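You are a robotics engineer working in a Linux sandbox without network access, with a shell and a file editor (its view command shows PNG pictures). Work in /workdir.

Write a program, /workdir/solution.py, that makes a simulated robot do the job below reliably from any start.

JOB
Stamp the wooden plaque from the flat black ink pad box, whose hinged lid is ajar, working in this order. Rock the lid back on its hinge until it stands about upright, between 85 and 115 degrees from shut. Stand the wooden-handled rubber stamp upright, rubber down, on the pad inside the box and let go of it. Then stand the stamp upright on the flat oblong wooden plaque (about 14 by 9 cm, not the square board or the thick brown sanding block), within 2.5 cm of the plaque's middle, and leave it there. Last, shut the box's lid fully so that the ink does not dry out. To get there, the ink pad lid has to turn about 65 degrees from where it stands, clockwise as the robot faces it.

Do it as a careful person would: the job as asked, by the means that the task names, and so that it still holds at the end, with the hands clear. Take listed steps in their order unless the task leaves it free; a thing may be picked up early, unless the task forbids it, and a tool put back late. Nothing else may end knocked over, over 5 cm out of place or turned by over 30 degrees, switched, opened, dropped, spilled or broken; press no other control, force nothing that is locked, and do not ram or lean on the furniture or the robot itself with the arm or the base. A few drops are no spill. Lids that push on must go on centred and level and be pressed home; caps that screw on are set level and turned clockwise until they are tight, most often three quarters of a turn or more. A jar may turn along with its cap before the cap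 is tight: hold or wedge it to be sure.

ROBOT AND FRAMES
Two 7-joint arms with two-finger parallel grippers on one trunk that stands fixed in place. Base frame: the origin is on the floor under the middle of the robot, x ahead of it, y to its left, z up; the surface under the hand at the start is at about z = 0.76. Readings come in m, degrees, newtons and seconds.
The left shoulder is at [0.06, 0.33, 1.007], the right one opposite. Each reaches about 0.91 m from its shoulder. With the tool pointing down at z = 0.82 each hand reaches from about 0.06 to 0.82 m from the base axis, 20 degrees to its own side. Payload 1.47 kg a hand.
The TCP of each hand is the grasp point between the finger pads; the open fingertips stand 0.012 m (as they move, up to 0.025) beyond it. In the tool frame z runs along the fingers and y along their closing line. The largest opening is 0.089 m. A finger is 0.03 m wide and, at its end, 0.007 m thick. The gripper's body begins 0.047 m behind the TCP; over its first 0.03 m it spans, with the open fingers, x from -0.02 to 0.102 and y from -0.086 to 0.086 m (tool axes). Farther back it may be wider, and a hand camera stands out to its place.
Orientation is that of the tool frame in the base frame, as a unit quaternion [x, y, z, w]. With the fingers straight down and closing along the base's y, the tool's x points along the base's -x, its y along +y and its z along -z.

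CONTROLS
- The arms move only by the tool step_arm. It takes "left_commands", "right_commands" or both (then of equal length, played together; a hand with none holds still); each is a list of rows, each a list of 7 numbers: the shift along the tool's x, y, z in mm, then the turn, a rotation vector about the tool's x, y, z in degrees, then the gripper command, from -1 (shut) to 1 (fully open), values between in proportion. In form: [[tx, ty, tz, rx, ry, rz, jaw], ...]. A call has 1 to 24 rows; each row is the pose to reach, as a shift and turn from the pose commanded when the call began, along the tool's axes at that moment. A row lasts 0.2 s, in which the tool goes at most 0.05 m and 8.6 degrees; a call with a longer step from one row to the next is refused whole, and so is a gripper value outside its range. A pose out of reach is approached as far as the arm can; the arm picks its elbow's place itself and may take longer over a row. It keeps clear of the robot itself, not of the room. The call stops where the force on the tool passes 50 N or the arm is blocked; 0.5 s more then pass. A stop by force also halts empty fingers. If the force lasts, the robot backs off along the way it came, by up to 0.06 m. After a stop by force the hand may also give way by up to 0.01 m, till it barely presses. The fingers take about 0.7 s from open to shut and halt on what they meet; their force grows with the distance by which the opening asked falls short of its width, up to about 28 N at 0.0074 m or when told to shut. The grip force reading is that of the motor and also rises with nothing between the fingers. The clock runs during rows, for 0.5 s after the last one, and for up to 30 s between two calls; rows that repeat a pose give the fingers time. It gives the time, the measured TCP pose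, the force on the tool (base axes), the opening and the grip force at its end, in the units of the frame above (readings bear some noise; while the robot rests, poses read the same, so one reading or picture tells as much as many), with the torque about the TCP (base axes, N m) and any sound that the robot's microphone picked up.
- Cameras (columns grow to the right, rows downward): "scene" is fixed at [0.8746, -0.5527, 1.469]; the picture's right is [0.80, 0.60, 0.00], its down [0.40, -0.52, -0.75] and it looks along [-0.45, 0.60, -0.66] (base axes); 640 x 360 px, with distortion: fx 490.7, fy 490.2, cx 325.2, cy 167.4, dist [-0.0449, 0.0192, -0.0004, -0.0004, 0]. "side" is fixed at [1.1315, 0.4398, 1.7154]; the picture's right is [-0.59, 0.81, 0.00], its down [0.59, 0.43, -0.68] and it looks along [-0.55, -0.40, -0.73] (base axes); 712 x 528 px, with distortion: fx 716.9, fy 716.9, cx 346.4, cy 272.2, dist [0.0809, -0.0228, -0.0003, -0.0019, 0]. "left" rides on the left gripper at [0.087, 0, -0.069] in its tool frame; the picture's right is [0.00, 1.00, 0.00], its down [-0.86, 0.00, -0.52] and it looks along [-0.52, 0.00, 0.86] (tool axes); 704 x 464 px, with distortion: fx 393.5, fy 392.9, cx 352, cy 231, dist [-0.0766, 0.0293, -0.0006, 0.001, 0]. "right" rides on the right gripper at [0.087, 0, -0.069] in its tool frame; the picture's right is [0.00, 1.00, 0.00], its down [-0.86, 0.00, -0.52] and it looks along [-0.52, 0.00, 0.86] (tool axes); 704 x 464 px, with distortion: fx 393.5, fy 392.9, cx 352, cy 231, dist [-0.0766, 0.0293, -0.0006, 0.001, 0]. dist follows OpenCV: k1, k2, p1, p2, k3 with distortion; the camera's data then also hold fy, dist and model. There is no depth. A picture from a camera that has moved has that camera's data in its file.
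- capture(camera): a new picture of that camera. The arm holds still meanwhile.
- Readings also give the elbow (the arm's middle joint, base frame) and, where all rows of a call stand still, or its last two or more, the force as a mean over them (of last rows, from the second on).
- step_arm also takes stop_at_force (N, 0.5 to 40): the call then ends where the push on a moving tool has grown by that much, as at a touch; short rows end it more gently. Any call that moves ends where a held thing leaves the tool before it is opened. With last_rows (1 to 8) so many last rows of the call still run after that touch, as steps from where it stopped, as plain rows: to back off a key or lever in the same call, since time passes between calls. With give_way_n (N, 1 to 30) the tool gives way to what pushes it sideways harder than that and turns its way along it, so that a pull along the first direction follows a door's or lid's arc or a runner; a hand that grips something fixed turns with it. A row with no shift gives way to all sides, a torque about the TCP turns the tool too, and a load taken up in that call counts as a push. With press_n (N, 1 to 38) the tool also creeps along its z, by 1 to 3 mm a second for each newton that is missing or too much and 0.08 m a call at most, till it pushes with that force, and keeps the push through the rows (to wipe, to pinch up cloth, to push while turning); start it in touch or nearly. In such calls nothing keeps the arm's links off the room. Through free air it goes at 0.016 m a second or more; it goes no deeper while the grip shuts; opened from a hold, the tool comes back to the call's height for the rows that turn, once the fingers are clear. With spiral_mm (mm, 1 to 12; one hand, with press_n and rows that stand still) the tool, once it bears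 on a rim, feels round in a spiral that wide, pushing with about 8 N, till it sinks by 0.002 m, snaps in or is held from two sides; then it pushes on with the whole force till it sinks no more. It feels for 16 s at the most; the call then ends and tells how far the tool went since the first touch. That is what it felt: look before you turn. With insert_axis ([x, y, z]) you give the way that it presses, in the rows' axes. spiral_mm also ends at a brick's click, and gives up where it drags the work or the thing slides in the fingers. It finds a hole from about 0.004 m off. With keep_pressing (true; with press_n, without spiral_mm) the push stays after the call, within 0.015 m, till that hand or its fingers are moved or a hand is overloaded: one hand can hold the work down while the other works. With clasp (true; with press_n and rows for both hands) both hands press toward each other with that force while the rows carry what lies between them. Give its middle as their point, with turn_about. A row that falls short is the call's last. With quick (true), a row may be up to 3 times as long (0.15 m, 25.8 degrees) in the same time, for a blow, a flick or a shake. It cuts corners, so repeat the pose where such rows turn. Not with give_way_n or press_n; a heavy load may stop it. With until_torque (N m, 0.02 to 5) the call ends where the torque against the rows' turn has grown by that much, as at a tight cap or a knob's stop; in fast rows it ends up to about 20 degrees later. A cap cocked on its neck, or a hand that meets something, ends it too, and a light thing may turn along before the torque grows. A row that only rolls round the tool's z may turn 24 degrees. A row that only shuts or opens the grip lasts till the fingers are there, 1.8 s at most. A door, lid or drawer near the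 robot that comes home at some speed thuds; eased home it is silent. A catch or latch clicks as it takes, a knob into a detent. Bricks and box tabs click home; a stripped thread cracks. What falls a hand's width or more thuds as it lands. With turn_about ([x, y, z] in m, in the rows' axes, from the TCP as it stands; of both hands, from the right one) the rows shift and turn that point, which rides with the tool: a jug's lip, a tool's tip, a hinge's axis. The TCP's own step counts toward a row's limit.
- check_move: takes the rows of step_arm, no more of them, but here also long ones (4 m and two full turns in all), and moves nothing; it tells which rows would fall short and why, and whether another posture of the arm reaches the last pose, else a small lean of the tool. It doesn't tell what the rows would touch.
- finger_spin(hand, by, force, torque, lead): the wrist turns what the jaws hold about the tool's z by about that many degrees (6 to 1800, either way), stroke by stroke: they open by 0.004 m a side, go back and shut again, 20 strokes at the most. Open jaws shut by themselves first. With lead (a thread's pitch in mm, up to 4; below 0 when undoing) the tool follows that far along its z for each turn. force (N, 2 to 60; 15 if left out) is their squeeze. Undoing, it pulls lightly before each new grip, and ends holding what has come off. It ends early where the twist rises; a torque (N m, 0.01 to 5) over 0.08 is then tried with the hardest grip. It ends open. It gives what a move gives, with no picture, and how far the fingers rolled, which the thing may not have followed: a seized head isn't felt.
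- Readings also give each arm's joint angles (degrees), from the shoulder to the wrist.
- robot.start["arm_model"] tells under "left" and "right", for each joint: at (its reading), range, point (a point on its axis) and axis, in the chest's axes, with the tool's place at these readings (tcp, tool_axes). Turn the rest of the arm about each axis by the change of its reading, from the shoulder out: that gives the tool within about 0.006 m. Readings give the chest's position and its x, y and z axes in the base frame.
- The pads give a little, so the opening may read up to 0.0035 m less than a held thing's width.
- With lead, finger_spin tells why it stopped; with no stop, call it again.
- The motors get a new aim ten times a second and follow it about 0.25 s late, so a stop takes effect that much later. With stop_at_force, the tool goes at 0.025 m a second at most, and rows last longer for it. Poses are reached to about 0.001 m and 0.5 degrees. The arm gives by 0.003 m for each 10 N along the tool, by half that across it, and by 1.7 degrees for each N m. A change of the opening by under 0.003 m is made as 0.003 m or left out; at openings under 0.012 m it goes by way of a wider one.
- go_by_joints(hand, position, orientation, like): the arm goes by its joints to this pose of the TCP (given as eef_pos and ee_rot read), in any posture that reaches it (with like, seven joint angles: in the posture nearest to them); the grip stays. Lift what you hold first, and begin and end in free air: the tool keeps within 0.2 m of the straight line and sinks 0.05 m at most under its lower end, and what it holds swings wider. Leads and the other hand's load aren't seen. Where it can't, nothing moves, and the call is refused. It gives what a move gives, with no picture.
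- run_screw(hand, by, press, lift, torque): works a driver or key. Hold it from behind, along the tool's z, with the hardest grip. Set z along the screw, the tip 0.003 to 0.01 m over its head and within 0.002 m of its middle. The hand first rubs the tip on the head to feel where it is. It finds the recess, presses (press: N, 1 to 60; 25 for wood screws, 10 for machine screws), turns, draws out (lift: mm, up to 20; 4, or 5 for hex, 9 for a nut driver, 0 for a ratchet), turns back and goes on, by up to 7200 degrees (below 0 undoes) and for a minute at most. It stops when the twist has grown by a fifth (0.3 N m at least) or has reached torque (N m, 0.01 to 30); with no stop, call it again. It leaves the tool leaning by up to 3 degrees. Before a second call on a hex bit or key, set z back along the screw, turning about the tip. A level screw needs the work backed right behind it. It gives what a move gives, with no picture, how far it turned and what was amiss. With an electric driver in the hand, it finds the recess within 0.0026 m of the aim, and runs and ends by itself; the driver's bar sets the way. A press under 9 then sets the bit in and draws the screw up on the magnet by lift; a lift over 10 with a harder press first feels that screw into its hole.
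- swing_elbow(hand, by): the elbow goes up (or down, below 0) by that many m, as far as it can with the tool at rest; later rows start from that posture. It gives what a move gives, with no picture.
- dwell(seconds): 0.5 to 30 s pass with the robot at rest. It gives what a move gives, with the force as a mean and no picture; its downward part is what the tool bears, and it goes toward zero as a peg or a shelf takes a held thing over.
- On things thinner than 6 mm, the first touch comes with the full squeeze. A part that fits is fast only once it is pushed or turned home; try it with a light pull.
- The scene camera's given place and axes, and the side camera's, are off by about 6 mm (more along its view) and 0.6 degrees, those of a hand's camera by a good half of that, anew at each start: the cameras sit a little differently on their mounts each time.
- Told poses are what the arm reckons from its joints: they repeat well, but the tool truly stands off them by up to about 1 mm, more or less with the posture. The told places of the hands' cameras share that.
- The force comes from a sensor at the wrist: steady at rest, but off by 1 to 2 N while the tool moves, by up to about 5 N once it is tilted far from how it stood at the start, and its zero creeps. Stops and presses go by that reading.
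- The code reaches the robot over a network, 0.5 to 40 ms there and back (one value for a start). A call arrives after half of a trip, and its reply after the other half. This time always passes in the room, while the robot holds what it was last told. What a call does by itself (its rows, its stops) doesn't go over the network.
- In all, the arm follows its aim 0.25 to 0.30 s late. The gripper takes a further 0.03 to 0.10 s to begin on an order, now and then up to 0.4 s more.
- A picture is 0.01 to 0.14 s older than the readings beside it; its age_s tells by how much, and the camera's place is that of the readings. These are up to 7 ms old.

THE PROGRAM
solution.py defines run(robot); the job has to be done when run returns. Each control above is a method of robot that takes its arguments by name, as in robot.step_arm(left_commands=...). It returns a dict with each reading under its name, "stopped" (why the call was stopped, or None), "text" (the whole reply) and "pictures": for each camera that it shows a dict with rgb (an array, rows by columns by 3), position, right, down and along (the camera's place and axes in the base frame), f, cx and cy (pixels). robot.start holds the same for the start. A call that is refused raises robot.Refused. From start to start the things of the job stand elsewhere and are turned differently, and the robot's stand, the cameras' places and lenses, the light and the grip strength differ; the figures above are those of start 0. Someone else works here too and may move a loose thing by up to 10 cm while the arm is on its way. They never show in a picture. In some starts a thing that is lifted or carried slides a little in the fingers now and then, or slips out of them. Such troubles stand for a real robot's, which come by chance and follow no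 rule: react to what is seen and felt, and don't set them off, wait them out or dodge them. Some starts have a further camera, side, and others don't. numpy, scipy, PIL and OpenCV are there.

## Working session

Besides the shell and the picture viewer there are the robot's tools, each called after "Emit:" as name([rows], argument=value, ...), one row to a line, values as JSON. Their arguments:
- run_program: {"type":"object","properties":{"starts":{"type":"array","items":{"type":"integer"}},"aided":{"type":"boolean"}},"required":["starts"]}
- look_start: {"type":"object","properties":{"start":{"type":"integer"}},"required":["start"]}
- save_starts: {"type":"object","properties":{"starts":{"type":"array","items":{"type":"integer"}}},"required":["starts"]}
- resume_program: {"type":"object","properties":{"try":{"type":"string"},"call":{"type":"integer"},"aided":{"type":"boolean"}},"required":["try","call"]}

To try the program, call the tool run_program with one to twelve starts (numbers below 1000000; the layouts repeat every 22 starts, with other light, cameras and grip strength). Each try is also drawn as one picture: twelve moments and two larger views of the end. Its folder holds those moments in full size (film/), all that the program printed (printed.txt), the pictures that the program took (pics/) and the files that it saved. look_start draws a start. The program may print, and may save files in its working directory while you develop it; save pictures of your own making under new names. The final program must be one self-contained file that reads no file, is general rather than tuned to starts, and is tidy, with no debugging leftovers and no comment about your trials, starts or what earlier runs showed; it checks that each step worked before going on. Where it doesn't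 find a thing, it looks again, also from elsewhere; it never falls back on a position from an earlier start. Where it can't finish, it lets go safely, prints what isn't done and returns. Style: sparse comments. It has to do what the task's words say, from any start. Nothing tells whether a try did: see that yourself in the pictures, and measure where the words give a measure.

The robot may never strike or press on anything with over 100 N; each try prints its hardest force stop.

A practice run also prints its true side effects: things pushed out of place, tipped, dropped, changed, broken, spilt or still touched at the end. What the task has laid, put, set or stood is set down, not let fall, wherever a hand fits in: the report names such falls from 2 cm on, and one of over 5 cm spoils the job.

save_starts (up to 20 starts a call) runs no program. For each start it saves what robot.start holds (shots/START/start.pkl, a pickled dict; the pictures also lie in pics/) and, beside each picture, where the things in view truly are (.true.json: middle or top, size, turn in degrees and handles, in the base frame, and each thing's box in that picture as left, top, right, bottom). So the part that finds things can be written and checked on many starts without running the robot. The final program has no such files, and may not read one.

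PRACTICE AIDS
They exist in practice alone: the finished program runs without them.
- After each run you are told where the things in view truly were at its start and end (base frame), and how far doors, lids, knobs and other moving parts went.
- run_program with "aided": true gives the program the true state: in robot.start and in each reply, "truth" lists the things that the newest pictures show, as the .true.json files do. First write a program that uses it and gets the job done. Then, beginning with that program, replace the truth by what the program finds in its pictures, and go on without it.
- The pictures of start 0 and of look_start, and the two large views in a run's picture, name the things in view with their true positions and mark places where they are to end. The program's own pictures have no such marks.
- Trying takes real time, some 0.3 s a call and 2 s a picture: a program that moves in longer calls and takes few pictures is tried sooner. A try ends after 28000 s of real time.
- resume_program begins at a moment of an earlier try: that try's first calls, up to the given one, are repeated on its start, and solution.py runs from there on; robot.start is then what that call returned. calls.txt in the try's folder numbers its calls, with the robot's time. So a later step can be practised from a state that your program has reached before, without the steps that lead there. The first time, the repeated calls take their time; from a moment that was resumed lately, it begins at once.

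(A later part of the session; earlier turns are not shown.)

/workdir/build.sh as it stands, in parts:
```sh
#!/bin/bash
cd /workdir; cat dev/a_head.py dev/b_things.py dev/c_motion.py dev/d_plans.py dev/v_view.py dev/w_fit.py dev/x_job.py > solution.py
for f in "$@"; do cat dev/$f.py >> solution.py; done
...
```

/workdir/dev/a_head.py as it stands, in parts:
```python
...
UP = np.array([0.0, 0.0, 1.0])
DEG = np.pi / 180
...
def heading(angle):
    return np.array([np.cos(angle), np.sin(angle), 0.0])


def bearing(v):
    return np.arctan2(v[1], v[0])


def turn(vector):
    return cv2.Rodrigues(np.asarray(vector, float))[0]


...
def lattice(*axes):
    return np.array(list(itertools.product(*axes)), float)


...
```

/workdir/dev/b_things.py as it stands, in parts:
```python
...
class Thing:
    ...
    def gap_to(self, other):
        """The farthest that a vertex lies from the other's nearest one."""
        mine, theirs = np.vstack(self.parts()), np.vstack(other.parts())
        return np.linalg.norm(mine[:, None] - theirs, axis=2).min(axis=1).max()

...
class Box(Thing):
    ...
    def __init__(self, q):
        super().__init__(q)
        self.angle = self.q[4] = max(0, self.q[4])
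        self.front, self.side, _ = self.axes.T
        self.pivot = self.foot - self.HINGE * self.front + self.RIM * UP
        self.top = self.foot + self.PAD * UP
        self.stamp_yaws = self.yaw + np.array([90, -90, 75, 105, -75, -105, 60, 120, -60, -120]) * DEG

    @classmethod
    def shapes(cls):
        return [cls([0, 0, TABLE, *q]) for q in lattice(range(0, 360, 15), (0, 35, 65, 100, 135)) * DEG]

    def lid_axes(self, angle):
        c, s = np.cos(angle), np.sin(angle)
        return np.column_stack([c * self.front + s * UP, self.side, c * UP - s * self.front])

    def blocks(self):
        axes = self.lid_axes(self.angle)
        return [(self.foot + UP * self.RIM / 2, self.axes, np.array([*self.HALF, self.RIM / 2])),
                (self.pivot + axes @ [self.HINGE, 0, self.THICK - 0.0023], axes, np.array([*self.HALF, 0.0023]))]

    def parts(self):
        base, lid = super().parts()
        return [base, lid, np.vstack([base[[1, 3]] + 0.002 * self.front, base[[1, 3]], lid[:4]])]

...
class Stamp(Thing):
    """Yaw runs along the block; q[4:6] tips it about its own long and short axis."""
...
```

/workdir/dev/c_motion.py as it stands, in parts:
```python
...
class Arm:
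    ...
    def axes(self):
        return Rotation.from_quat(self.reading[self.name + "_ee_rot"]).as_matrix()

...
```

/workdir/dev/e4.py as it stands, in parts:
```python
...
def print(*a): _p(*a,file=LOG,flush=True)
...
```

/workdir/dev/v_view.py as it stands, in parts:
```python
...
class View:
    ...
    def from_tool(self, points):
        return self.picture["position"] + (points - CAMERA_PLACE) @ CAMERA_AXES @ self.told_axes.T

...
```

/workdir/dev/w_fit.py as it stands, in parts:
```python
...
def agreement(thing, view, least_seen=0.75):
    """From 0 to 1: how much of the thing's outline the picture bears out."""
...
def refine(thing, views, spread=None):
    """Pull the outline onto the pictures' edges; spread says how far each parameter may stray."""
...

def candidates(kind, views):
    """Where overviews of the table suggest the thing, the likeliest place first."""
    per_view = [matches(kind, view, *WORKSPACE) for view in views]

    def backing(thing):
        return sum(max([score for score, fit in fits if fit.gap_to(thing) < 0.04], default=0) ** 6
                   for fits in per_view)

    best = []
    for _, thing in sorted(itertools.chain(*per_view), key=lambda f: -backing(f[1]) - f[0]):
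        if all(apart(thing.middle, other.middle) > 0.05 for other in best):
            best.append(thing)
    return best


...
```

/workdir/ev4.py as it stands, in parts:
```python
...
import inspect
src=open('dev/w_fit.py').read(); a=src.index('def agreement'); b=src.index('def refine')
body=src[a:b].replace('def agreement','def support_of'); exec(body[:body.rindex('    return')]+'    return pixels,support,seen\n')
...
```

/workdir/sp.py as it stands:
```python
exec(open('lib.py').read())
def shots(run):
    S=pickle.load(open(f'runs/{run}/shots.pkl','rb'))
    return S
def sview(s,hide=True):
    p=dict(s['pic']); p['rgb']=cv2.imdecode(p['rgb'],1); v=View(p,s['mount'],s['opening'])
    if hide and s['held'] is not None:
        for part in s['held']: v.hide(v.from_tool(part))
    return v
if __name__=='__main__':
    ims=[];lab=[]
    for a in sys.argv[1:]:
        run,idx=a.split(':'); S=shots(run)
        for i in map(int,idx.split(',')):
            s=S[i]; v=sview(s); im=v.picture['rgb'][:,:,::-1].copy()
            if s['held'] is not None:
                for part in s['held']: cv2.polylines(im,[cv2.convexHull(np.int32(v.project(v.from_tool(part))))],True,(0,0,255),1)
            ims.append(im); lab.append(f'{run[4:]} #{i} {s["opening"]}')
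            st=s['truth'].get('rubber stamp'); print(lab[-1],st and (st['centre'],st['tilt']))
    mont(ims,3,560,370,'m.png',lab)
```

View /workdir/m.png

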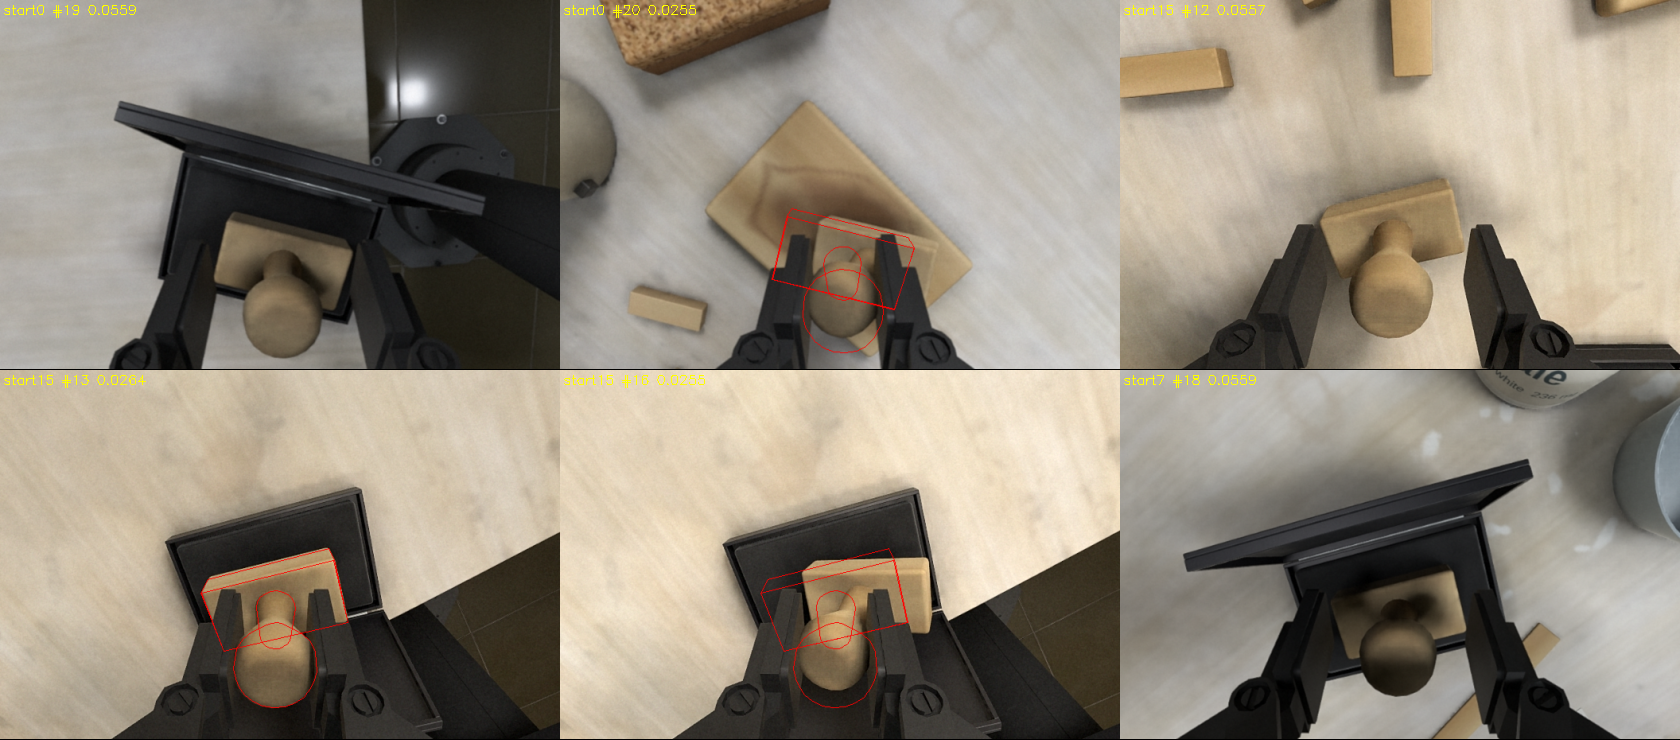

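```bash
cd /workdir; python - <<'E'
s=open('dev/b_things.py').read()
s=s.replace('''    @classmethod
    def shapes(cls):
        standing''','''    @classmethod
    def posed(cls, knob, axes):
        tip = Rotation.align_vectors([axes[:, 2]], [UP])[0].as_rotvec()
        yaw = bearing(turn(-tip) @ axes[:, 0])
        return cls([*(knob - cls.KNOB_AT * axes[:, 2]), yaw, *(turn(-UP * yaw) @ tip)[:2]])

    @classmethod
    def shapes(cls):
        standing''')
s=s.replace('''        tip = Rotation.align_vectors([axes[:, 2]], [UP])[0].as_rotvec()
''','''        tip = heading(bearing(axes[:, 2]) + np.pi / 2) * np.arccos(np.clip(axes[2, 2], -1, 1))
''')
open('dev/b_things.py','w').write(s)
s=open('dev/w_fit.py').read()
s=s.replace('''def candidates(kind, views):''','''def slid_in_hand(held, view):
    """The held stamp's new pose if the picture shows that it has slid or turned, else None."""
    def scored(seed):
        fit = refine(seed, [view], (0.01, 0.01, 0.006, 0.3, 0.3, 0.3))
        return agreement(fit, view, 0.4) * (np.linalg.norm(fit.knob - held.knob) < 0.022), fit

    as_taken = agreement(refine(held, [view], (0.001, 0.001, 0.001, 0.02, 0.02, 0.02)), view, 0.4)
    turns = lattice((-17, 0, 17), (-17, 0, 17), (-14, 0, 14)) * DEG
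    score, fit = max((scored(Stamp.posed(held.knob - UP * drop, turn(vector) @ held.axes))
                      for vector in turns for drop in (0.002, 0.01)), key=lambda f: f[0])
    return fit if score > max(0.55, as_taken + 0.05) and fit.gap_to(held) > 0.009 else None


def candidates(kind, views):''')
open('dev/w_fit.py','w').write(s)
E
cat > ev11.py <<'E'
src=open('sp.py').read(); exec(src[:src.index("if __name__")])
src=open('dev/w_fit.py').read(); a=src.index('def slid_in_hand'); b=src.index('def candidates'); exec(src[a:b].replace("    return fit if score","    return as_taken,score,fit\n    return fit if score"))
for run in sorted(sum([glob.glob('runs/'+g) for g in sys.argv[1:]],[])):
    for i,s in enumerate(shots(run[5:])):
        if s['held'] is None or s['opening'] is None: continue
        v=sview(s,False); P=v.from_tool(np.vstack(s['held'])); Q=np.vstack(Stamp.SHAPE); R=Rotation.align_vectors(P-P.mean(0),Q-Q.mean(0))[0].as_matrix()
        held=Stamp.posed(P.mean(0)+R@([0,0,.057]-Q.mean(0)),R); t0=time.time(); a,sc,f=slid_in_hand(held,v); T=s['truth']['rubber stamp']; mid=lambda x:x.foot+.034*x.axes[:,2]
        print(run[9:],i,'asis %.2f best %.2f gap %.0f tilt %.0f/%d'%(a,sc,f.gap_to(held)*1e3,f.tilt/DEG,T['tilt']),'err',(mid(f)-T['centre'])*1e3,'was',(mid(held)-T['centre'])*1e3,'%.1fs'%(time.time()-t0))
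E
python ev11.py '00[89]*'
```

```text
start4 18 asis 0.44 best 0.45 gap 4 tilt 2/2 err [ 0.6  -0.74 -3.42] was [-0.53  0.06 -1.4 ] 0.7s
start4 24 asis 0.21 best 0.46 gap 20 tilt 22/0 err [ 2.4  -0.53 -2.11] was [ 1.4   0.77 -0.48] 0.7s
start0 13 asis 0.51 best 0.55 gap 10 tilt 8/8 err [ 0.69  1.17 -1.6 ] was [ 3.57 -1.81 -2.62] 0.7s
start0 20 asis 0.37 best 0.63 gap 29 tilt 23/20 err [ 1.29 -2.21  1.7 ] was [6.67 4.46 8.26] 0.7s
start0 30 asis 0.73 best 0.74 gap 1 tilt 1/0 err [-0.34  0.1   0.4 ] was [-0.04 -0.2  -0.42] 0.7s
start1 13 asis 0.48 best 0.65 gap 19 tilt 20/0 err [-4.43  6.37 -7.41] was [-0.19 -0.85 -1.04] 0.7s
start1 19 asis 0.71 best 0.81 gap 3 tilt 3/0 err [-0.46  0.67 -1.03] was [-0.66  1.31 -1.01] 0.7s
start10 13 asis 0.83 best 0.84 gap 1 tilt 1/0 err [ 0.3   0.73 -0.61] was [ 0.84  0.69 -0.6 ] 0.7s
start10 26 asis 0.47 best 0.53 gap 8 tilt 3/0 err [-0.6   0.67  6.08] was [-1.51 -0.23 -0.1 ] 0.7s
start15 13 asis 0.66 best 0.76 gap 14 tilt 11/0 err [ 3.77 -2.93  3.78] was [-2.59 -0.4  -0.42] 0.7s
start15 14 asis 0.74 best 0.69 gap 2 tilt 1/0 err [-0.07  0.62  0.53] was [-0.11  1.97 -0.27] 0.7s
start15 15 asis 0.37 best 0.44 gap 3 tilt 1/0 err [-0.52 -4.21 -3.71] was [-0.51 -4.27 -1.17] 0.7s
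start15 16 asis 0.22 best 0.75 gap 24 tilt 19/20 err [ 4.47 -3.12  6.48] was [2.99 5.66 9.06] 0.7s
start15 24 asis 0.48 best 0.46 gap 21 tilt 14/1 err [-0.12 -9.91 -8.15] was [-0.5  -2.07 -0.57] 0.7s
start15 30 asis 0.63 best 0.64 gap 14 tilt 12/0 err [-0.34  3.99  2.85] was [-0.98 -1.13  0.07] 0.6s
start2 18 asis 0.47 best 0.63 gap 7 tilt 5/4 err [-0.31  1.33  0.84] was [ 0.23  2.33 -1.72] 0.6s
start2 24 asis 0.71 best 0.75 gap 3 tilt 1/0 err [-0.71 -0.26  1.55] was [ 0.01 -0.41 -0.43] 0.7s
start7 13 asis 0.13 best 0.30 gap 5 tilt 5/1 err [-0.95 -0.73 -3.37] was [-0.   -0.81 -1.72] 0.6s
start7 24 asis 0.22 best 0.43 gap 18 tilt 20/0 err [-0.21  2.39 -9.22] was [-0.06 -0.09 -0.67] 0.6s
```

```bash
cd /workdir && ls -la . dev && cat build.sh && wc -l dev/*.py && cat dev/a_head.py dev/b_things.py
```

```text
.:
total 3600
drwxr-xr-x  8 agent agent    4096 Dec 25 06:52 .
drwxr-xr-x 22 root  root     4096 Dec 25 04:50 ..
drwxr-xr-x  2 agent agent    4096 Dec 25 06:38 __pycache__
-rw-r--r--  1 agent agent    2059 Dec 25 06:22 a.txt
-rw-r--r--  1 agent agent    1236 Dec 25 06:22 b.txt
-rwxr-xr-x  1 agent agent     295 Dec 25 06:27 build.sh
drwxr-xr-x  2 agent agent    4096 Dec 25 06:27 dev
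-rw-r--r--  1 agent agent    1094 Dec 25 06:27 ev1.py
-rw-r--r--  1 agent agent     563 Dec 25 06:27 ev10.py
-rw-r--r--  1 agent agent     981 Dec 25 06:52 ev11.py
-rw-r--r--  1 agent agent    1008 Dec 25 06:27 ev2.py
-rw-r--r--  1 agent agent    2081 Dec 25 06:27 ev3.py
-rw-r--r--  1 agent agent    1857 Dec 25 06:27 ev4.py
-rw-r--r--  1 agent agent    1516 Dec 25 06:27 ev5.py
-rw-r--r--  1 agent agent    1533 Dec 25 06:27 ev6.py
-rw-r--r--  1 agent agent     614 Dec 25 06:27 ev7.py
-rw-r--r--  1 agent agent    1343 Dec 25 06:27 ev8.py
-rw-r--r--  1 agent agent    1636 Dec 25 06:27 ev9.py
-rw-r--r--  1 agent agent    1364 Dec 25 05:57 ffit.py
-rw-r--r--  1 agent agent    1149 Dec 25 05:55 fz.py
-rwxr-xr-x  1 agent agent     226 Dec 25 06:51 lg.sh
-rw-r--r--  1 agent agent    1930 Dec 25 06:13 lib.py
-rw-r--r--  1 agent agent 1626822 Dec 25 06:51 m.png
-rw-r--r--  1 agent agent 1864601 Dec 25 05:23 m2.png
-rw-r--r--  1 agent agent     851 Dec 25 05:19 mont.py
-rw-r--r--  1 agent agent    1325 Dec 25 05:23 ov.py
drwxr-xr-x  2 agent agent    4096 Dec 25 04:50 pics
drwxr-xr-x 21 agent agent    4096 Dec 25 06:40 runs
drwxr-xr-x 42 agent agent    4096 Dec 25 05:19 shots
-rw-r--r--  1 agent agent     308 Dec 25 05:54 shw.py
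-rw-r--r--  1 agent agent   59416 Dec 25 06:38 solution.py
-rw-r--r--  1 agent agent     932 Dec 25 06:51 sp.py
drwxr-xr-x  3 agent agent    4096 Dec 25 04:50 start0
-rw-r--r--  1 agent agent     819 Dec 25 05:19 tab.py

dev:
total 112
drwxr-xr-x 2 agent agent  4096 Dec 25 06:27 .
drwxr-xr-x 8 agent agent  4096 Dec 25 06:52 ..
-rw-r--r-- 1 agent agent  1356 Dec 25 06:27 a_head.py
-rw-r--r-- 1 agent agent  6437 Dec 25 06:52 b_things.py
-rw-r--r-- 1 agent agent  2354 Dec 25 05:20 base.py
-rw-r--r-- 1 agent agent  8241 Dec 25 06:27 c_motion.py
-rw-r--r-- 1 agent agent   333 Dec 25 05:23 cam.py
-rw-r--r-- 1 agent agent  8095 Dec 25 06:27 d_plans.py
-rw-r--r-- 1 agent agent  1321 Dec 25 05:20 e1.py
-rw-r--r-- 1 agent agent  1168 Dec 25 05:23 e2.py
-rw-r--r-- 1 agent agent  3771 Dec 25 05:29 e3.py
-rw-r--r-- 1 agent agent  5350 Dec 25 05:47 e4.py
-rw-r--r-- 1 agent agent  7168 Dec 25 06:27 v_view.py
-rw-r--r-- 1 agent agent 10774 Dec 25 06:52 w_fit.py
-rw-r--r-- 1 agent agent 13715 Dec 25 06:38 x_job.py
-rw-r--r-- 1 agent agent  4671 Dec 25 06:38 z_trace.py
#!/bin/bash
cd /workdir; cat dev/a_head.py dev/b_things.py dev/c_motion.py dev/d_plans.py dev/v_view.py dev/w_fit.py dev/x_job.py > solution.py
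for f in "$@"; do cat dev/$f.py >> solution.py; done
python -m py_compile solution.py && wc -l solution.py; python -m pyflakes solution.py 2>/dev/null
   63 dev/a_head.py
  162 dev/b_things.py
   48 dev/base.py
  189 dev/c_motion.py
    5 dev/cam.py
  168 dev/d_plans.py
   28 dev/e1.py
   23 dev/e2.py
   70 dev/e3.py
   87 dev/e4.py
  143 dev/v_view.py
  198 dev/w_fit.py
  307 dev/x_job.py
   89 dev/z_trace.py
 1580 total
"""Open the ink pad, ink the stamp on it, stand the stamp on the plaque and shut the pad."""
import functools
import itertools

import cv2
import numpy as np
from scipy.spatial.transform import Rotation

UP = np.array([0.0, 0.0, 1.0])
DEG = np.pi / 180
TABLE = 0.76
WORKSPACE = np.array([[0.33, -0.6], [0.93, 0.6]])


class GiveUp(Exception):
    """The job cannot be finished."""


class Setback(Exception):
    """A step went wrong; look again and retry."""


def unit(v):
    return np.asarray(v, float) / np.linalg.norm(v)


def heading(angle):
    return np.array([np.cos(angle), np.sin(angle), 0.0])


def bearing(v):
    return np.arctan2(v[1], v[0])


def turn(vector):
    return cv2.Rodrigues(np.asarray(vector, float))[0]


def turn_vector(matrix):
    return Rotation.from_matrix(matrix).as_rotvec()


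def wrap(angle, period=2 * np.pi):
    return (angle + period / 2) % period - period / 2


def apart(a, b):
    return np.hypot(a[0] - b[0], a[1] - b[1])


def at_height(point, z):
    return np.array([point[0], point[1], z])


def lattice(*axes):
    return np.array(list(itertools.product(*axes)), float)


def tool_axes(yaw, lean=0.0, side=0.0):
    """Fingers down, camera toward yaw; lean tips the fingers that way, side to its left."""
    return turn(UP * yaw) @ turn([side, 0, 0]) @ turn([0, -lean, 0]) @ np.diag([1.0, -1.0, -1.0])


# ---------------------------------------------------------------- things

CORNERS = lattice((-1, 1), (-1, 1), (-1, 1))


def rings(profile, count=20):
    angles = np.arange(count) * 2 * np.pi / count
    return np.array([(r * np.cos(a), r * np.sin(a), z) for z, r in profile for a in angles])


class Thing:
    """A shape of convex parts; q holds x, y, z of its foot, its yaw, and what else can vary."""
    GROUPS = (0, 0, 0)

    def __init__(self, q):
        self.q = np.array(q, float)
        self.foot, self.yaw = self.q[:3], self.q[3]
        self.axes = turn(UP * self.yaw)

    def parts(self):
        return [middle + (CORNERS * half) @ axes.T for middle, axes, half in self.blocks()]

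    def middle(self):
        return self.cores.mean(axis=0)

    def moved(self, shift):
        return type(self)([*(self.foot + shift), *self.q[3:]])

    def gap_to(self, other):
        """The farthest that a vertex lies from the other's nearest one."""
        mine, theirs = np.vstack(self.parts()), np.vstack(other.parts())
        return np.linalg.norm(mine[:, None] - theirs, axis=2).min(axis=1).max()

    def settled(self, others):
        return self


class Box(Thing):
    """Yaw points from the hinge to the front; q[4] is the lid's angle."""
    name, shade, grain, trust_in_tone = "ink pad box", "dark", 0.006, 0.3
    HALF, RIM, PAD = (0.0357, 0.0547), 0.0115, 0.014
    HINGE, LID, THICK, HOLLOW = 0.0365, 0.0725, 0.006, 0.004
    SPREAD, LIKELY, SURE = (0.02, 0.02, 0, 0.3, 0.4), 0.72, 0.85

    def __init__(self, q):
        super().__init__(q)
        self.angle = self.q[4] = max(0, self.q[4])
        self.front, self.side, _ = self.axes.T
        self.pivot = self.foot - self.HINGE * self.front + self.RIM * UP
        self.top = self.foot + self.PAD * UP
        self.stamp_yaws = self.yaw + np.array([90, -90, 75, 105, -75, -105, 60, 120, -60, -120]) * DEG

    @classmethod
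    def shapes(cls):
        return [cls([0, 0, TABLE, *q]) for q in lattice(range(0, 360, 15), (0, 35, 65, 100, 135)) * DEG]

    def lid_axes(self, angle):
        c, s = np.cos(angle), np.sin(angle)
        return np.column_stack([c * self.front + s * UP, self.side, c * UP - s * self.front])

    def blocks(self):
        axes = self.lid_axes(self.angle)
        return [(self.foot + UP * self.RIM / 2, self.axes, np.array([*self.HALF, self.RIM / 2])),
                (self.pivot + axes @ [self.HINGE, 0, self.THICK - 0.0023], axes, np.array([*self.HALF, 0.0023]))]

    def parts(self):
        base, lid = super().parts()
        return [base, lid, np.vstack([base[[1, 3]] + 0.002 * self.front, base[[1, 3]], lid[:4]])]

    def bears(self, stamp):
        forth, aside, _ = np.abs((stamp.foot - self.top) @ self.axes)
        return stamp.tilt < 6 * DEG and forth < 0.012 and aside < 0.018

    def cores(self):
        return np.array([middle + s * self.side for middle, _, _ in self.blocks() for s in (-0.04, 0.04)])


class Plaque(Thing):
    name, shade, grain, trust_in_tone = "plaque", "wood", 0.006, 0.3
    HALF, HEIGHT = (0.069, 0.0443), 0.014
    SPREAD, LIKELY, SURE = (0.02, 0.02, 0, 0.3), 0.74, 0.85

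    def __init__(self, q):
        super().__init__(q)
        self.top = self.foot + UP * self.HEIGHT
        self.stamp_yaws = self.yaw + np.arange(0, 360, 15) * DEG

    @classmethod
    def shapes(cls):
        return [cls([0, 0, TABLE, yaw * DEG]) for yaw in range(0, 180, 10)]

    def blocks(self):
        return [(self.top - 0.006 * UP, self.axes, np.array([*self.HALF, 0.006]))]

    def bears(self, stamp):
        return stamp.tilt < 6 * DEG and apart(stamp.foot, self.top) < 0.017

    def cores(self):
        return self.top + lattice((-0.045, 0.045), (-0.025, 0.025), (0,)) @ self.axes.T


class Spot:
    """A bare place on the table."""
    stamp_yaws = np.arange(0, 360, 15) * DEG

    def __init__(self, place):
        self.top = at_height(place, TABLE)


class Stamp(Thing):
    """Yaw runs along the block; q[4:6] tips it about its own long and short axis."""
    name, shade, grain, trust_in_tone = "stamp", "wood", 0.003, 1.0
    KNOB_AT, KNOB_WIDTH = 0.057, 0.028
    SPREAD, LIKELY, SURE = (0.02, 0.02, 0.004, 0.4, 0.1, 0.1), 0.62, 0.72
    GROUPS = (0, 0, 0, 1)
    SHAPE = [lattice((-0.0304, 0.0304), (-0.0162, 0.0162), (0.003, 0.018)),
             lattice((-0.0302, 0.0302), (-0.016, 0.016), (0.018,)),
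             rings([(0.018, 0.0088), (0.04, 0.006)]),
             rings([(0.04, 0.006), (0.055, 0.014), (0.06, 0.0137), (0.064, 0.012), (0.068, 0.005)])]

    def __init__(self, q):
        super().__init__(q)
        self.axes = self.axes @ turn([*self.q[4:6], 0])
        self.knob = self.foot + self.KNOB_AT * self.axes[:, 2]
        self.tilt = np.arccos(np.clip(self.axes[2, 2], -1, 1))

    @classmethod
    def posed(cls, knob, axes):
        tip = heading(bearing(axes[:, 2]) + np.pi / 2) * np.arccos(np.clip(axes[2, 2], -1, 1))
        yaw = bearing(turn(-tip) @ axes[:, 0])
        return cls([*(knob - cls.KNOB_AT * axes[:, 2]), yaw, *(turn(-UP * yaw) @ tip)[:2]])

    @classmethod
    def shapes(cls):
        standing = [(z, yaw, 0, 0) for z in (0, Box.PAD) for yaw in range(0, 180, 20)]
        lying = [(z, yaw, *tip) for z, tip in ((0.016, (92, 0)), (0.03, (0, 90)), (0.035, (0, 114)))
                 for yaw in range(0, 360, 20)]
        return [cls([0, 0, TABLE + z, *np.radians(angles)]) for z, *angles in standing + lying]

    def settled(self, others):
        """Without the noise in height and tilt, where it clearly stands flat on something."""
        if self.tilt > 6 * DEG:
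            return self
        over = any(apart(self.foot, other.foot) < 0.07 for other in others if not isinstance(other, Stamp))
        level = Box.PAD if self.foot[2] > TABLE + (0.006 if over else 0.011) else 0
        return Stamp([*self.foot[:2], TABLE + level, self.yaw, 0, 0])

    def parts(self):
        return [self.foot + part @ self.axes.T for part in self.SHAPE]

    def blocks(self):
        return [(self.foot + height * self.axes[:, 2], self.axes, np.array(half)) for height, half in (
            (0.009, (0.03, 0.016, 0.009)), (0.031, (0.008, 0.008, 0.013)), (0.056, (0.013, 0.013, 0.012)))]

    def cores(self):
        return self.foot + np.array([[-0.021, 0, 0.015], [0.021, 0, 0.015], [0, 0, 0.056]]) @ self.axes.T
```

```bash
cd /workdir && cat dev/x_job.py
```

```text
# ---------------------------------------------------------------- the job

STATIONS = ((0.53, 0.24, 0), (0.62, 0.22, -35), (0.48, 0.42, 25))
SIGHTLINES = np.array([(180, 25), (110, 32), (250, 32), (0, 5)]) * DEG


class Job:
    def __init__(self, robot):
        self.robot = robot
        self.arms = [Arm(robot, "left"), Arm(robot, "right")]
        self.fixed_cameras = [name for name in ("scene", "side") if name in robot.start["pictures"]]
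        self.mounts = {arm.name: (np.zeros(6), 0.6) for arm in self.arms}
        self.known, self.fresh, self.doubted = {}, set(), []
        self.overviews, self.clutter, self.grip = [], None, None
        for arm in self.arms:
            self.calibrate(arm, robot.start["pictures"].get(arm.name))

    # Looking

    def calibrate(self, arm, picture):
        if picture and arm.opening > MAX_OPENING - 0.001 and self.mounts[arm.name][1] < 0.95:
            self.mounts[arm.name] = max(self.mounts[arm.name], fit_mount(View(picture)), key=lambda m: m[1])

    def view(self, arm):
        picture = self.robot.capture(camera=arm.name)["pictures"][arm.name]
        self.calibrate(arm, picture)
        view = View(picture, self.mounts[arm.name][0], arm.opening)
        if self.grip:
            for part in self.grip.parts:
                view.hide(view.from_tool(part))
        return view

    def survey(self, station=STATIONS[0]):
        x, y, yaw = station
        for arm in self.arms:
            arm.travel([(np.array([x, arm.outward * y, TABLE + 0.36]), tool_axes(arm.outward * yaw * DEG, 38 * DEG))])
            arm.set_opening(MAX_OPENING)
        self.overviews = [self.view(arm) for arm in self.arms]
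        self.overviews += [View(self.robot.capture(camera=name)["pictures"][name]) for name in self.fixed_cameras]
        self.clutter = Clutter(self.overviews)

    def guesses(self, kind):
        if kind in self.known:
            yield self.known[kind]
        else:
            yield from candidates(kind, self.overviews)[:2]
        for station in () if self.grip else STATIONS:
            self.survey(station)
            yield from candidates(kind, self.overviews)[:3]

    def inspect(self, guess):
        """The thing at or near the guess, as close pictures show it; None if they do not."""
        kind, views = type(guess), []
        sightlines = list(SIGHTLINES)
        if kind is Box:
            # Seen from its front, an open box has the outline of one that faces the other way.
            sightlines[:3] = sorted(sightlines[:3], key=lambda line: abs(np.cos(line[0] - guess.yaw)))
        for toward, slant in sightlines:
            lid = self.known[Box].blocks()[1:] if kind is not Box and Box in self.known else []
            arm, _ = self.reach(viewpoints(self.arms, guess.middle, toward, slant, lid, self.grip), quietly=True)
            if arm is None:
                continue
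            if not self.grip:
                arm.set_opening(MAX_OPENING)
            views = views[-1:] + [self.view(arm)]
            fit = refine(guess, views[-1:])
            unmoved = guess is self.known.get(kind) and apart(fit.foot, guess.foot) < 0.01
            if unmoved and agreement(fit, views[-1]) > kind.SURE:
                return fit
            fits = matches(kind, views[-1], guess.middle - 0.15, guess.middle + 0.15, [guess])[:6]
            if fits:
                score, best = max((joint_fit(fit, views) for _, fit in fits), key=lambda f: f[0])
                if len(views) == 2 and score > kind.LIKELY:
                    return best
                if fits[0][0] > kind.LIKELY - 0.1:
                    guess = fits[0][1]
        return None

    def locate(self, kind):
        for guess in self.guesses(kind):
            thing = self.inspect(guess)
            if thing:
                return self.learn(thing)
        raise (Setback if self.grip else GiveUp)(f"the {kind.name} was not found")

    def learn(self, thing):
        thing = self.known[type(thing)] = thing.settled(self.known.values())
        self.fresh.add(type(thing))
        return thing

    def recall(self, kind):
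        return self.known[kind] if kind in self.fresh else self.locate(kind)

    def still_there(self, thing, view, least_seen):
        """The thing as the picture shows it, or None if that is not about where it was."""
        fit = refine(thing, [view])
        if agreement(fit, view, least_seen) > 0.55 and fit.gap_to(thing) < 0.012:
            return self.learn(fit)
        # Where a proper look has already proved such a doubt wrong, the picture is at fault.
        if any(type(other) is type(thing) and other.gap_to(thing) < 0.006 for other in self.doubted):
            return thing
        self.doubted.append(thing)
        return None

    def confirm(self, thing, arm, least_seen):
        seen = self.still_there(thing, self.view(arm), least_seen)
        if seen is None:
            raise Setback(f"the {thing.name} is no longer where it was")
        return seen

    # Moving

    def reach(self, options, quietly=False):
        """Bring a hand to the start of the first of these (cost, arm, poses) that it can follow."""
        for index, (_, arm, poses) in enumerate(options):
            for other in self.arms:
                if other is not arm:
                    other.park()
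            if arm.travel(poses):
                return arm, index
        if quietly:
            return None, None
        raise Setback("no hand reaches the place")

    def push_lid(self, box, end):
        solids = self.known[Stamp].blocks() if Stamp in self.known else []
        options = lid_strokes(self.arms, box, end, solids)
        arm, index = self.reach(options)
        seen = self.confirm(box, arm, 0.6)
        _, start, *touches = [(p + seen.foot - box.foot, R) for p, R in options[index][2]]
        arm.set_opening(0)
        if arm.move(*start, step=0.005, stop_at_force=4):
            raise Setback("the fingers met something on their way to the lid")
        self.confirm(seen, arm, 0.3)
        jammed = arm.follow(arm.through(touches[:1], step=0.004) + touches[1:], stop_at_force=8)
        self.known[Box] = Box([*seen.q[:4], end])
        self.fresh.discard(Box)
        if jammed or end > 10 * DEG:
            arm.move(arm.position + 0.015 * unit(start[0] - touches[0][0]), step=0.01)
        return arm

    def pick_up(self, stamp, options):
        routes = []
        for cost, grip, end in options:
            up = grip.lifted(grip.origin)
            route = carry_route(grip, up, grip.lifted(end), self.known[Box], self.clutter)
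            routes.append((cost, grip.arm, [raised(grip.origin, 0.07), grip.origin, up, *route, end]))
        arm, index = self.reach(routes)
        arm.set_opening(GRIP_OPENING)
        seen = self.confirm(stamp, arm, 0.6)
        p, R = options[index][1].origin
        if arm.move(p + seen.knob - stamp.knob, R, step=0.005, stop_at_force=4):
            raise Setback("the fingers met something on their way to the stamp")
        self.confirm(seen, arm, 0.3)
        arm.set_opening(0)
        self.fresh.discard(Stamp)
        self.grip = Grip(arm, seen, arm.position, arm.axes)
        self.carry([])
        self.carry([self.grip.lifted(self.grip.origin)], step=0.008)

    def carry(self, route, step=0.02):
        arm = self.grip.arm
        stopped = arm.follow(arm.through(route, step=step, swing=5 * DEG))
        if abs(arm.opening - Stamp.KNOB_WIDTH) > 0.008:
            self.known[Stamp] = Stamp([*at_height(arm.position, TABLE), self.known[Stamp].yaw, 0, 0])
            self.grip = None
            raise Setback("the stamp is not held by its knob")
        if stopped:
            raise Setback("the stamp could not be carried on")

    def bring_over(self, site):
        """Carry the stamp over the site, following it if it has been moved; the pose to set it down."""
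        grip, arm = self.grip, self.grip.arm
        for _ in range(4):
            for _, end in placings(grip, site, self.known[Box].blocks()[1:], arm.axes):
                route = carry_route(grip, (arm.position, arm.axes), grip.lifted(end), self.known[Box], self.clutter)
                if arm.position[2] > TRAVEL - 0.01:
                    route = [(at_height(end[0], arm.position[2]), end[1]), grip.lifted(end)]
                if arm.can_follow(route + [end]):
                    break
            else:
                raise Setback("the hand does not reach the place for the stamp")
            self.carry(route)
            seen = site if isinstance(site, Spot) else self.still_there(site, self.view(arm), 0.3)
            if seen:
                return seen, (end[0] + seen.top - site.top, end[1])
            site = self.locate(type(site))
            self.carry([])
        raise Setback("the place for the stamp does not stay put")

    def set_down(self, end):
        grip, arm = self.grip, self.grip.arm
        self.carry([grip.lifted(end)], step=0.01)
        arm.move(*raised(end, -0.02), step=0.0015, stop_at_force=3)
        axes = arm.axes @ grip.axes
        self.known[Stamp] = Stamp([*(arm.position + arm.axes @ grip.foot), bearing(axes[:, 0]), 0, 0])
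        self.grip = None
        arm.set_opening(GRIP_OPENING)
        arm.move(arm.position + UP * 0.07, step=0.015)
        return arm

    def free_spots(self, near):
        places = lattice(np.arange(0.4, 0.75, 0.02), np.arange(-0.4, 0.41, 0.02), (TABLE,))
        taken = self.clutter.at(places, aloft=False)
        cost = np.linalg.norm(places[:, :2] - near[:2], axis=1) + taken
        return [Spot(places[i]) for i in np.argsort(cost)[:30:3] if taken[i] < 0.5]

    def move_aside(self, stamp, site):
        """Stand the stamp on a bare spot from which a hand can take it to the site."""
        self.survey()
        lid = self.known[Box].blocks()[1:]
        for spot in self.free_spots(stamp.foot if stamp.tilt > 45 * DEG else (stamp.foot + site.top) / 2):
            options = transfers(self.arms, stamp, spot, lid)
            if options and (stamp.tilt > 45 * DEG or transfers(self.arms, Stamp([*spot.top, 0, 0, 0]), site, lid)):
                self.pick_up(stamp, options)
                self.set_down(self.bring_over(spot)[1])
                return self.locate(Stamp)
        raise GiveUp("no hand can take the stamp to its place")

    def stand_stamp_on(self, kind):
        site, stamp = self.recall(kind), self.recall(Stamp)
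        lid = self.recall(Box).blocks()[1:]
        for _ in range(3):
            options = transfers(self.arms, stamp, site, lid) if stamp.tilt < 45 * DEG else []
            if options:
                break
            stamp = self.move_aside(stamp, site)
        self.pick_up(stamp, options)
        site, end = self.bring_over(site)
        view = self.view(self.set_down(end))
        for thing in (site, self.known[Stamp]):
            fit = refine(thing, [view])
            if agreement(fit, view, 0.6) > thing.LIKELY and fit.gap_to(thing) < 0.012:
                self.learn(fit)
            else:
                self.fresh.discard(type(thing))
        if not self.recall(kind).bears(self.recall(Stamp)):
            raise Setback(f"the stamp does not stand in the middle of the {kind.name}")

    def clear_hands(self):
        """Put back what is held and lift the hands out of the way."""
        if self.grip:
            grip, arm = self.grip, self.grip.arm
            if abs(arm.opening - Stamp.KNOB_WIDTH) < 0.008:
                arm.travel([grip.lifted(grip.origin)])
                arm.move(at_height(arm.position, grip.origin[0][2] - 0.02), step=0.002, stop_at_force=3)
            self.grip = None
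        for arm in self.arms:
            if arm.opening > 0.005:
                arm.set_opening(max(arm.opening, GRIP_OPENING))
            arm.rise()

    # The steps

    def open_lid(self):
        box = self.recall(Box)
        if abs(box.angle - LID_OPEN) > 11 * DEG:
            self.push_lid(box, LID_OPEN)
            if abs(self.locate(Box).angle - LID_OPEN) > 11 * DEG:
                raise Setback("the lid does not stand upright")

    def ink_stamp(self):
        self.open_lid()
        self.stand_stamp_on(Box)

    def stamp_plaque(self):
        self.stand_stamp_on(Plaque)

    def shut_lid(self):
        box = self.recall(Box)
        arm = self.push_lid(box, min(5 * DEG, box.angle - DEG))
        arm.move(arm.position - UP * 0.016, step=0.0006, stop_at_force=3)
        gap = clearance(arm.position + hand_points(0) @ arm.axes.T, []) - Box.RIM - Box.THICK
        self.known[Box] = Box([*self.known[Box].q[:4], 0])
        if self.locate(Box).angle > 5 * DEG or abs(gap) > 0.003:
            raise Setback("the lid is not shut")

    def check_stamp(self):
        if not self.locate(Plaque).bears(self.locate(Stamp)):
            self.stand_stamp_on(Plaque)

    def persist(self, step, tries=7):
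        for _ in range(tries):
            try:
                return step()
            except Setback as setback:
                reason = setback
                self.clear_hands()
                self.fresh.clear()
        raise GiveUp(reason)


def run(robot):
    job = Job(robot)
    to_do = [("open the lid", job.open_lid), ("ink the stamp", job.ink_stamp),
             ("stand the stamp on the plaque", job.stamp_plaque), ("shut the lid", job.shut_lid),
             ("make sure that the stamp still stands on the plaque", job.check_stamp)]
    try:
        job.survey()
        while to_do:
            job.persist(to_do[0][1])
            to_do.pop(0)
    except (GiveUp, robot.Refused) as reason:
        print(f"Stopped: {reason}. Not done: {'; '.join(task for task, _ in to_do)}.")
    job.clear_hands()
    for arm in job.arms:
        arm.park()
```

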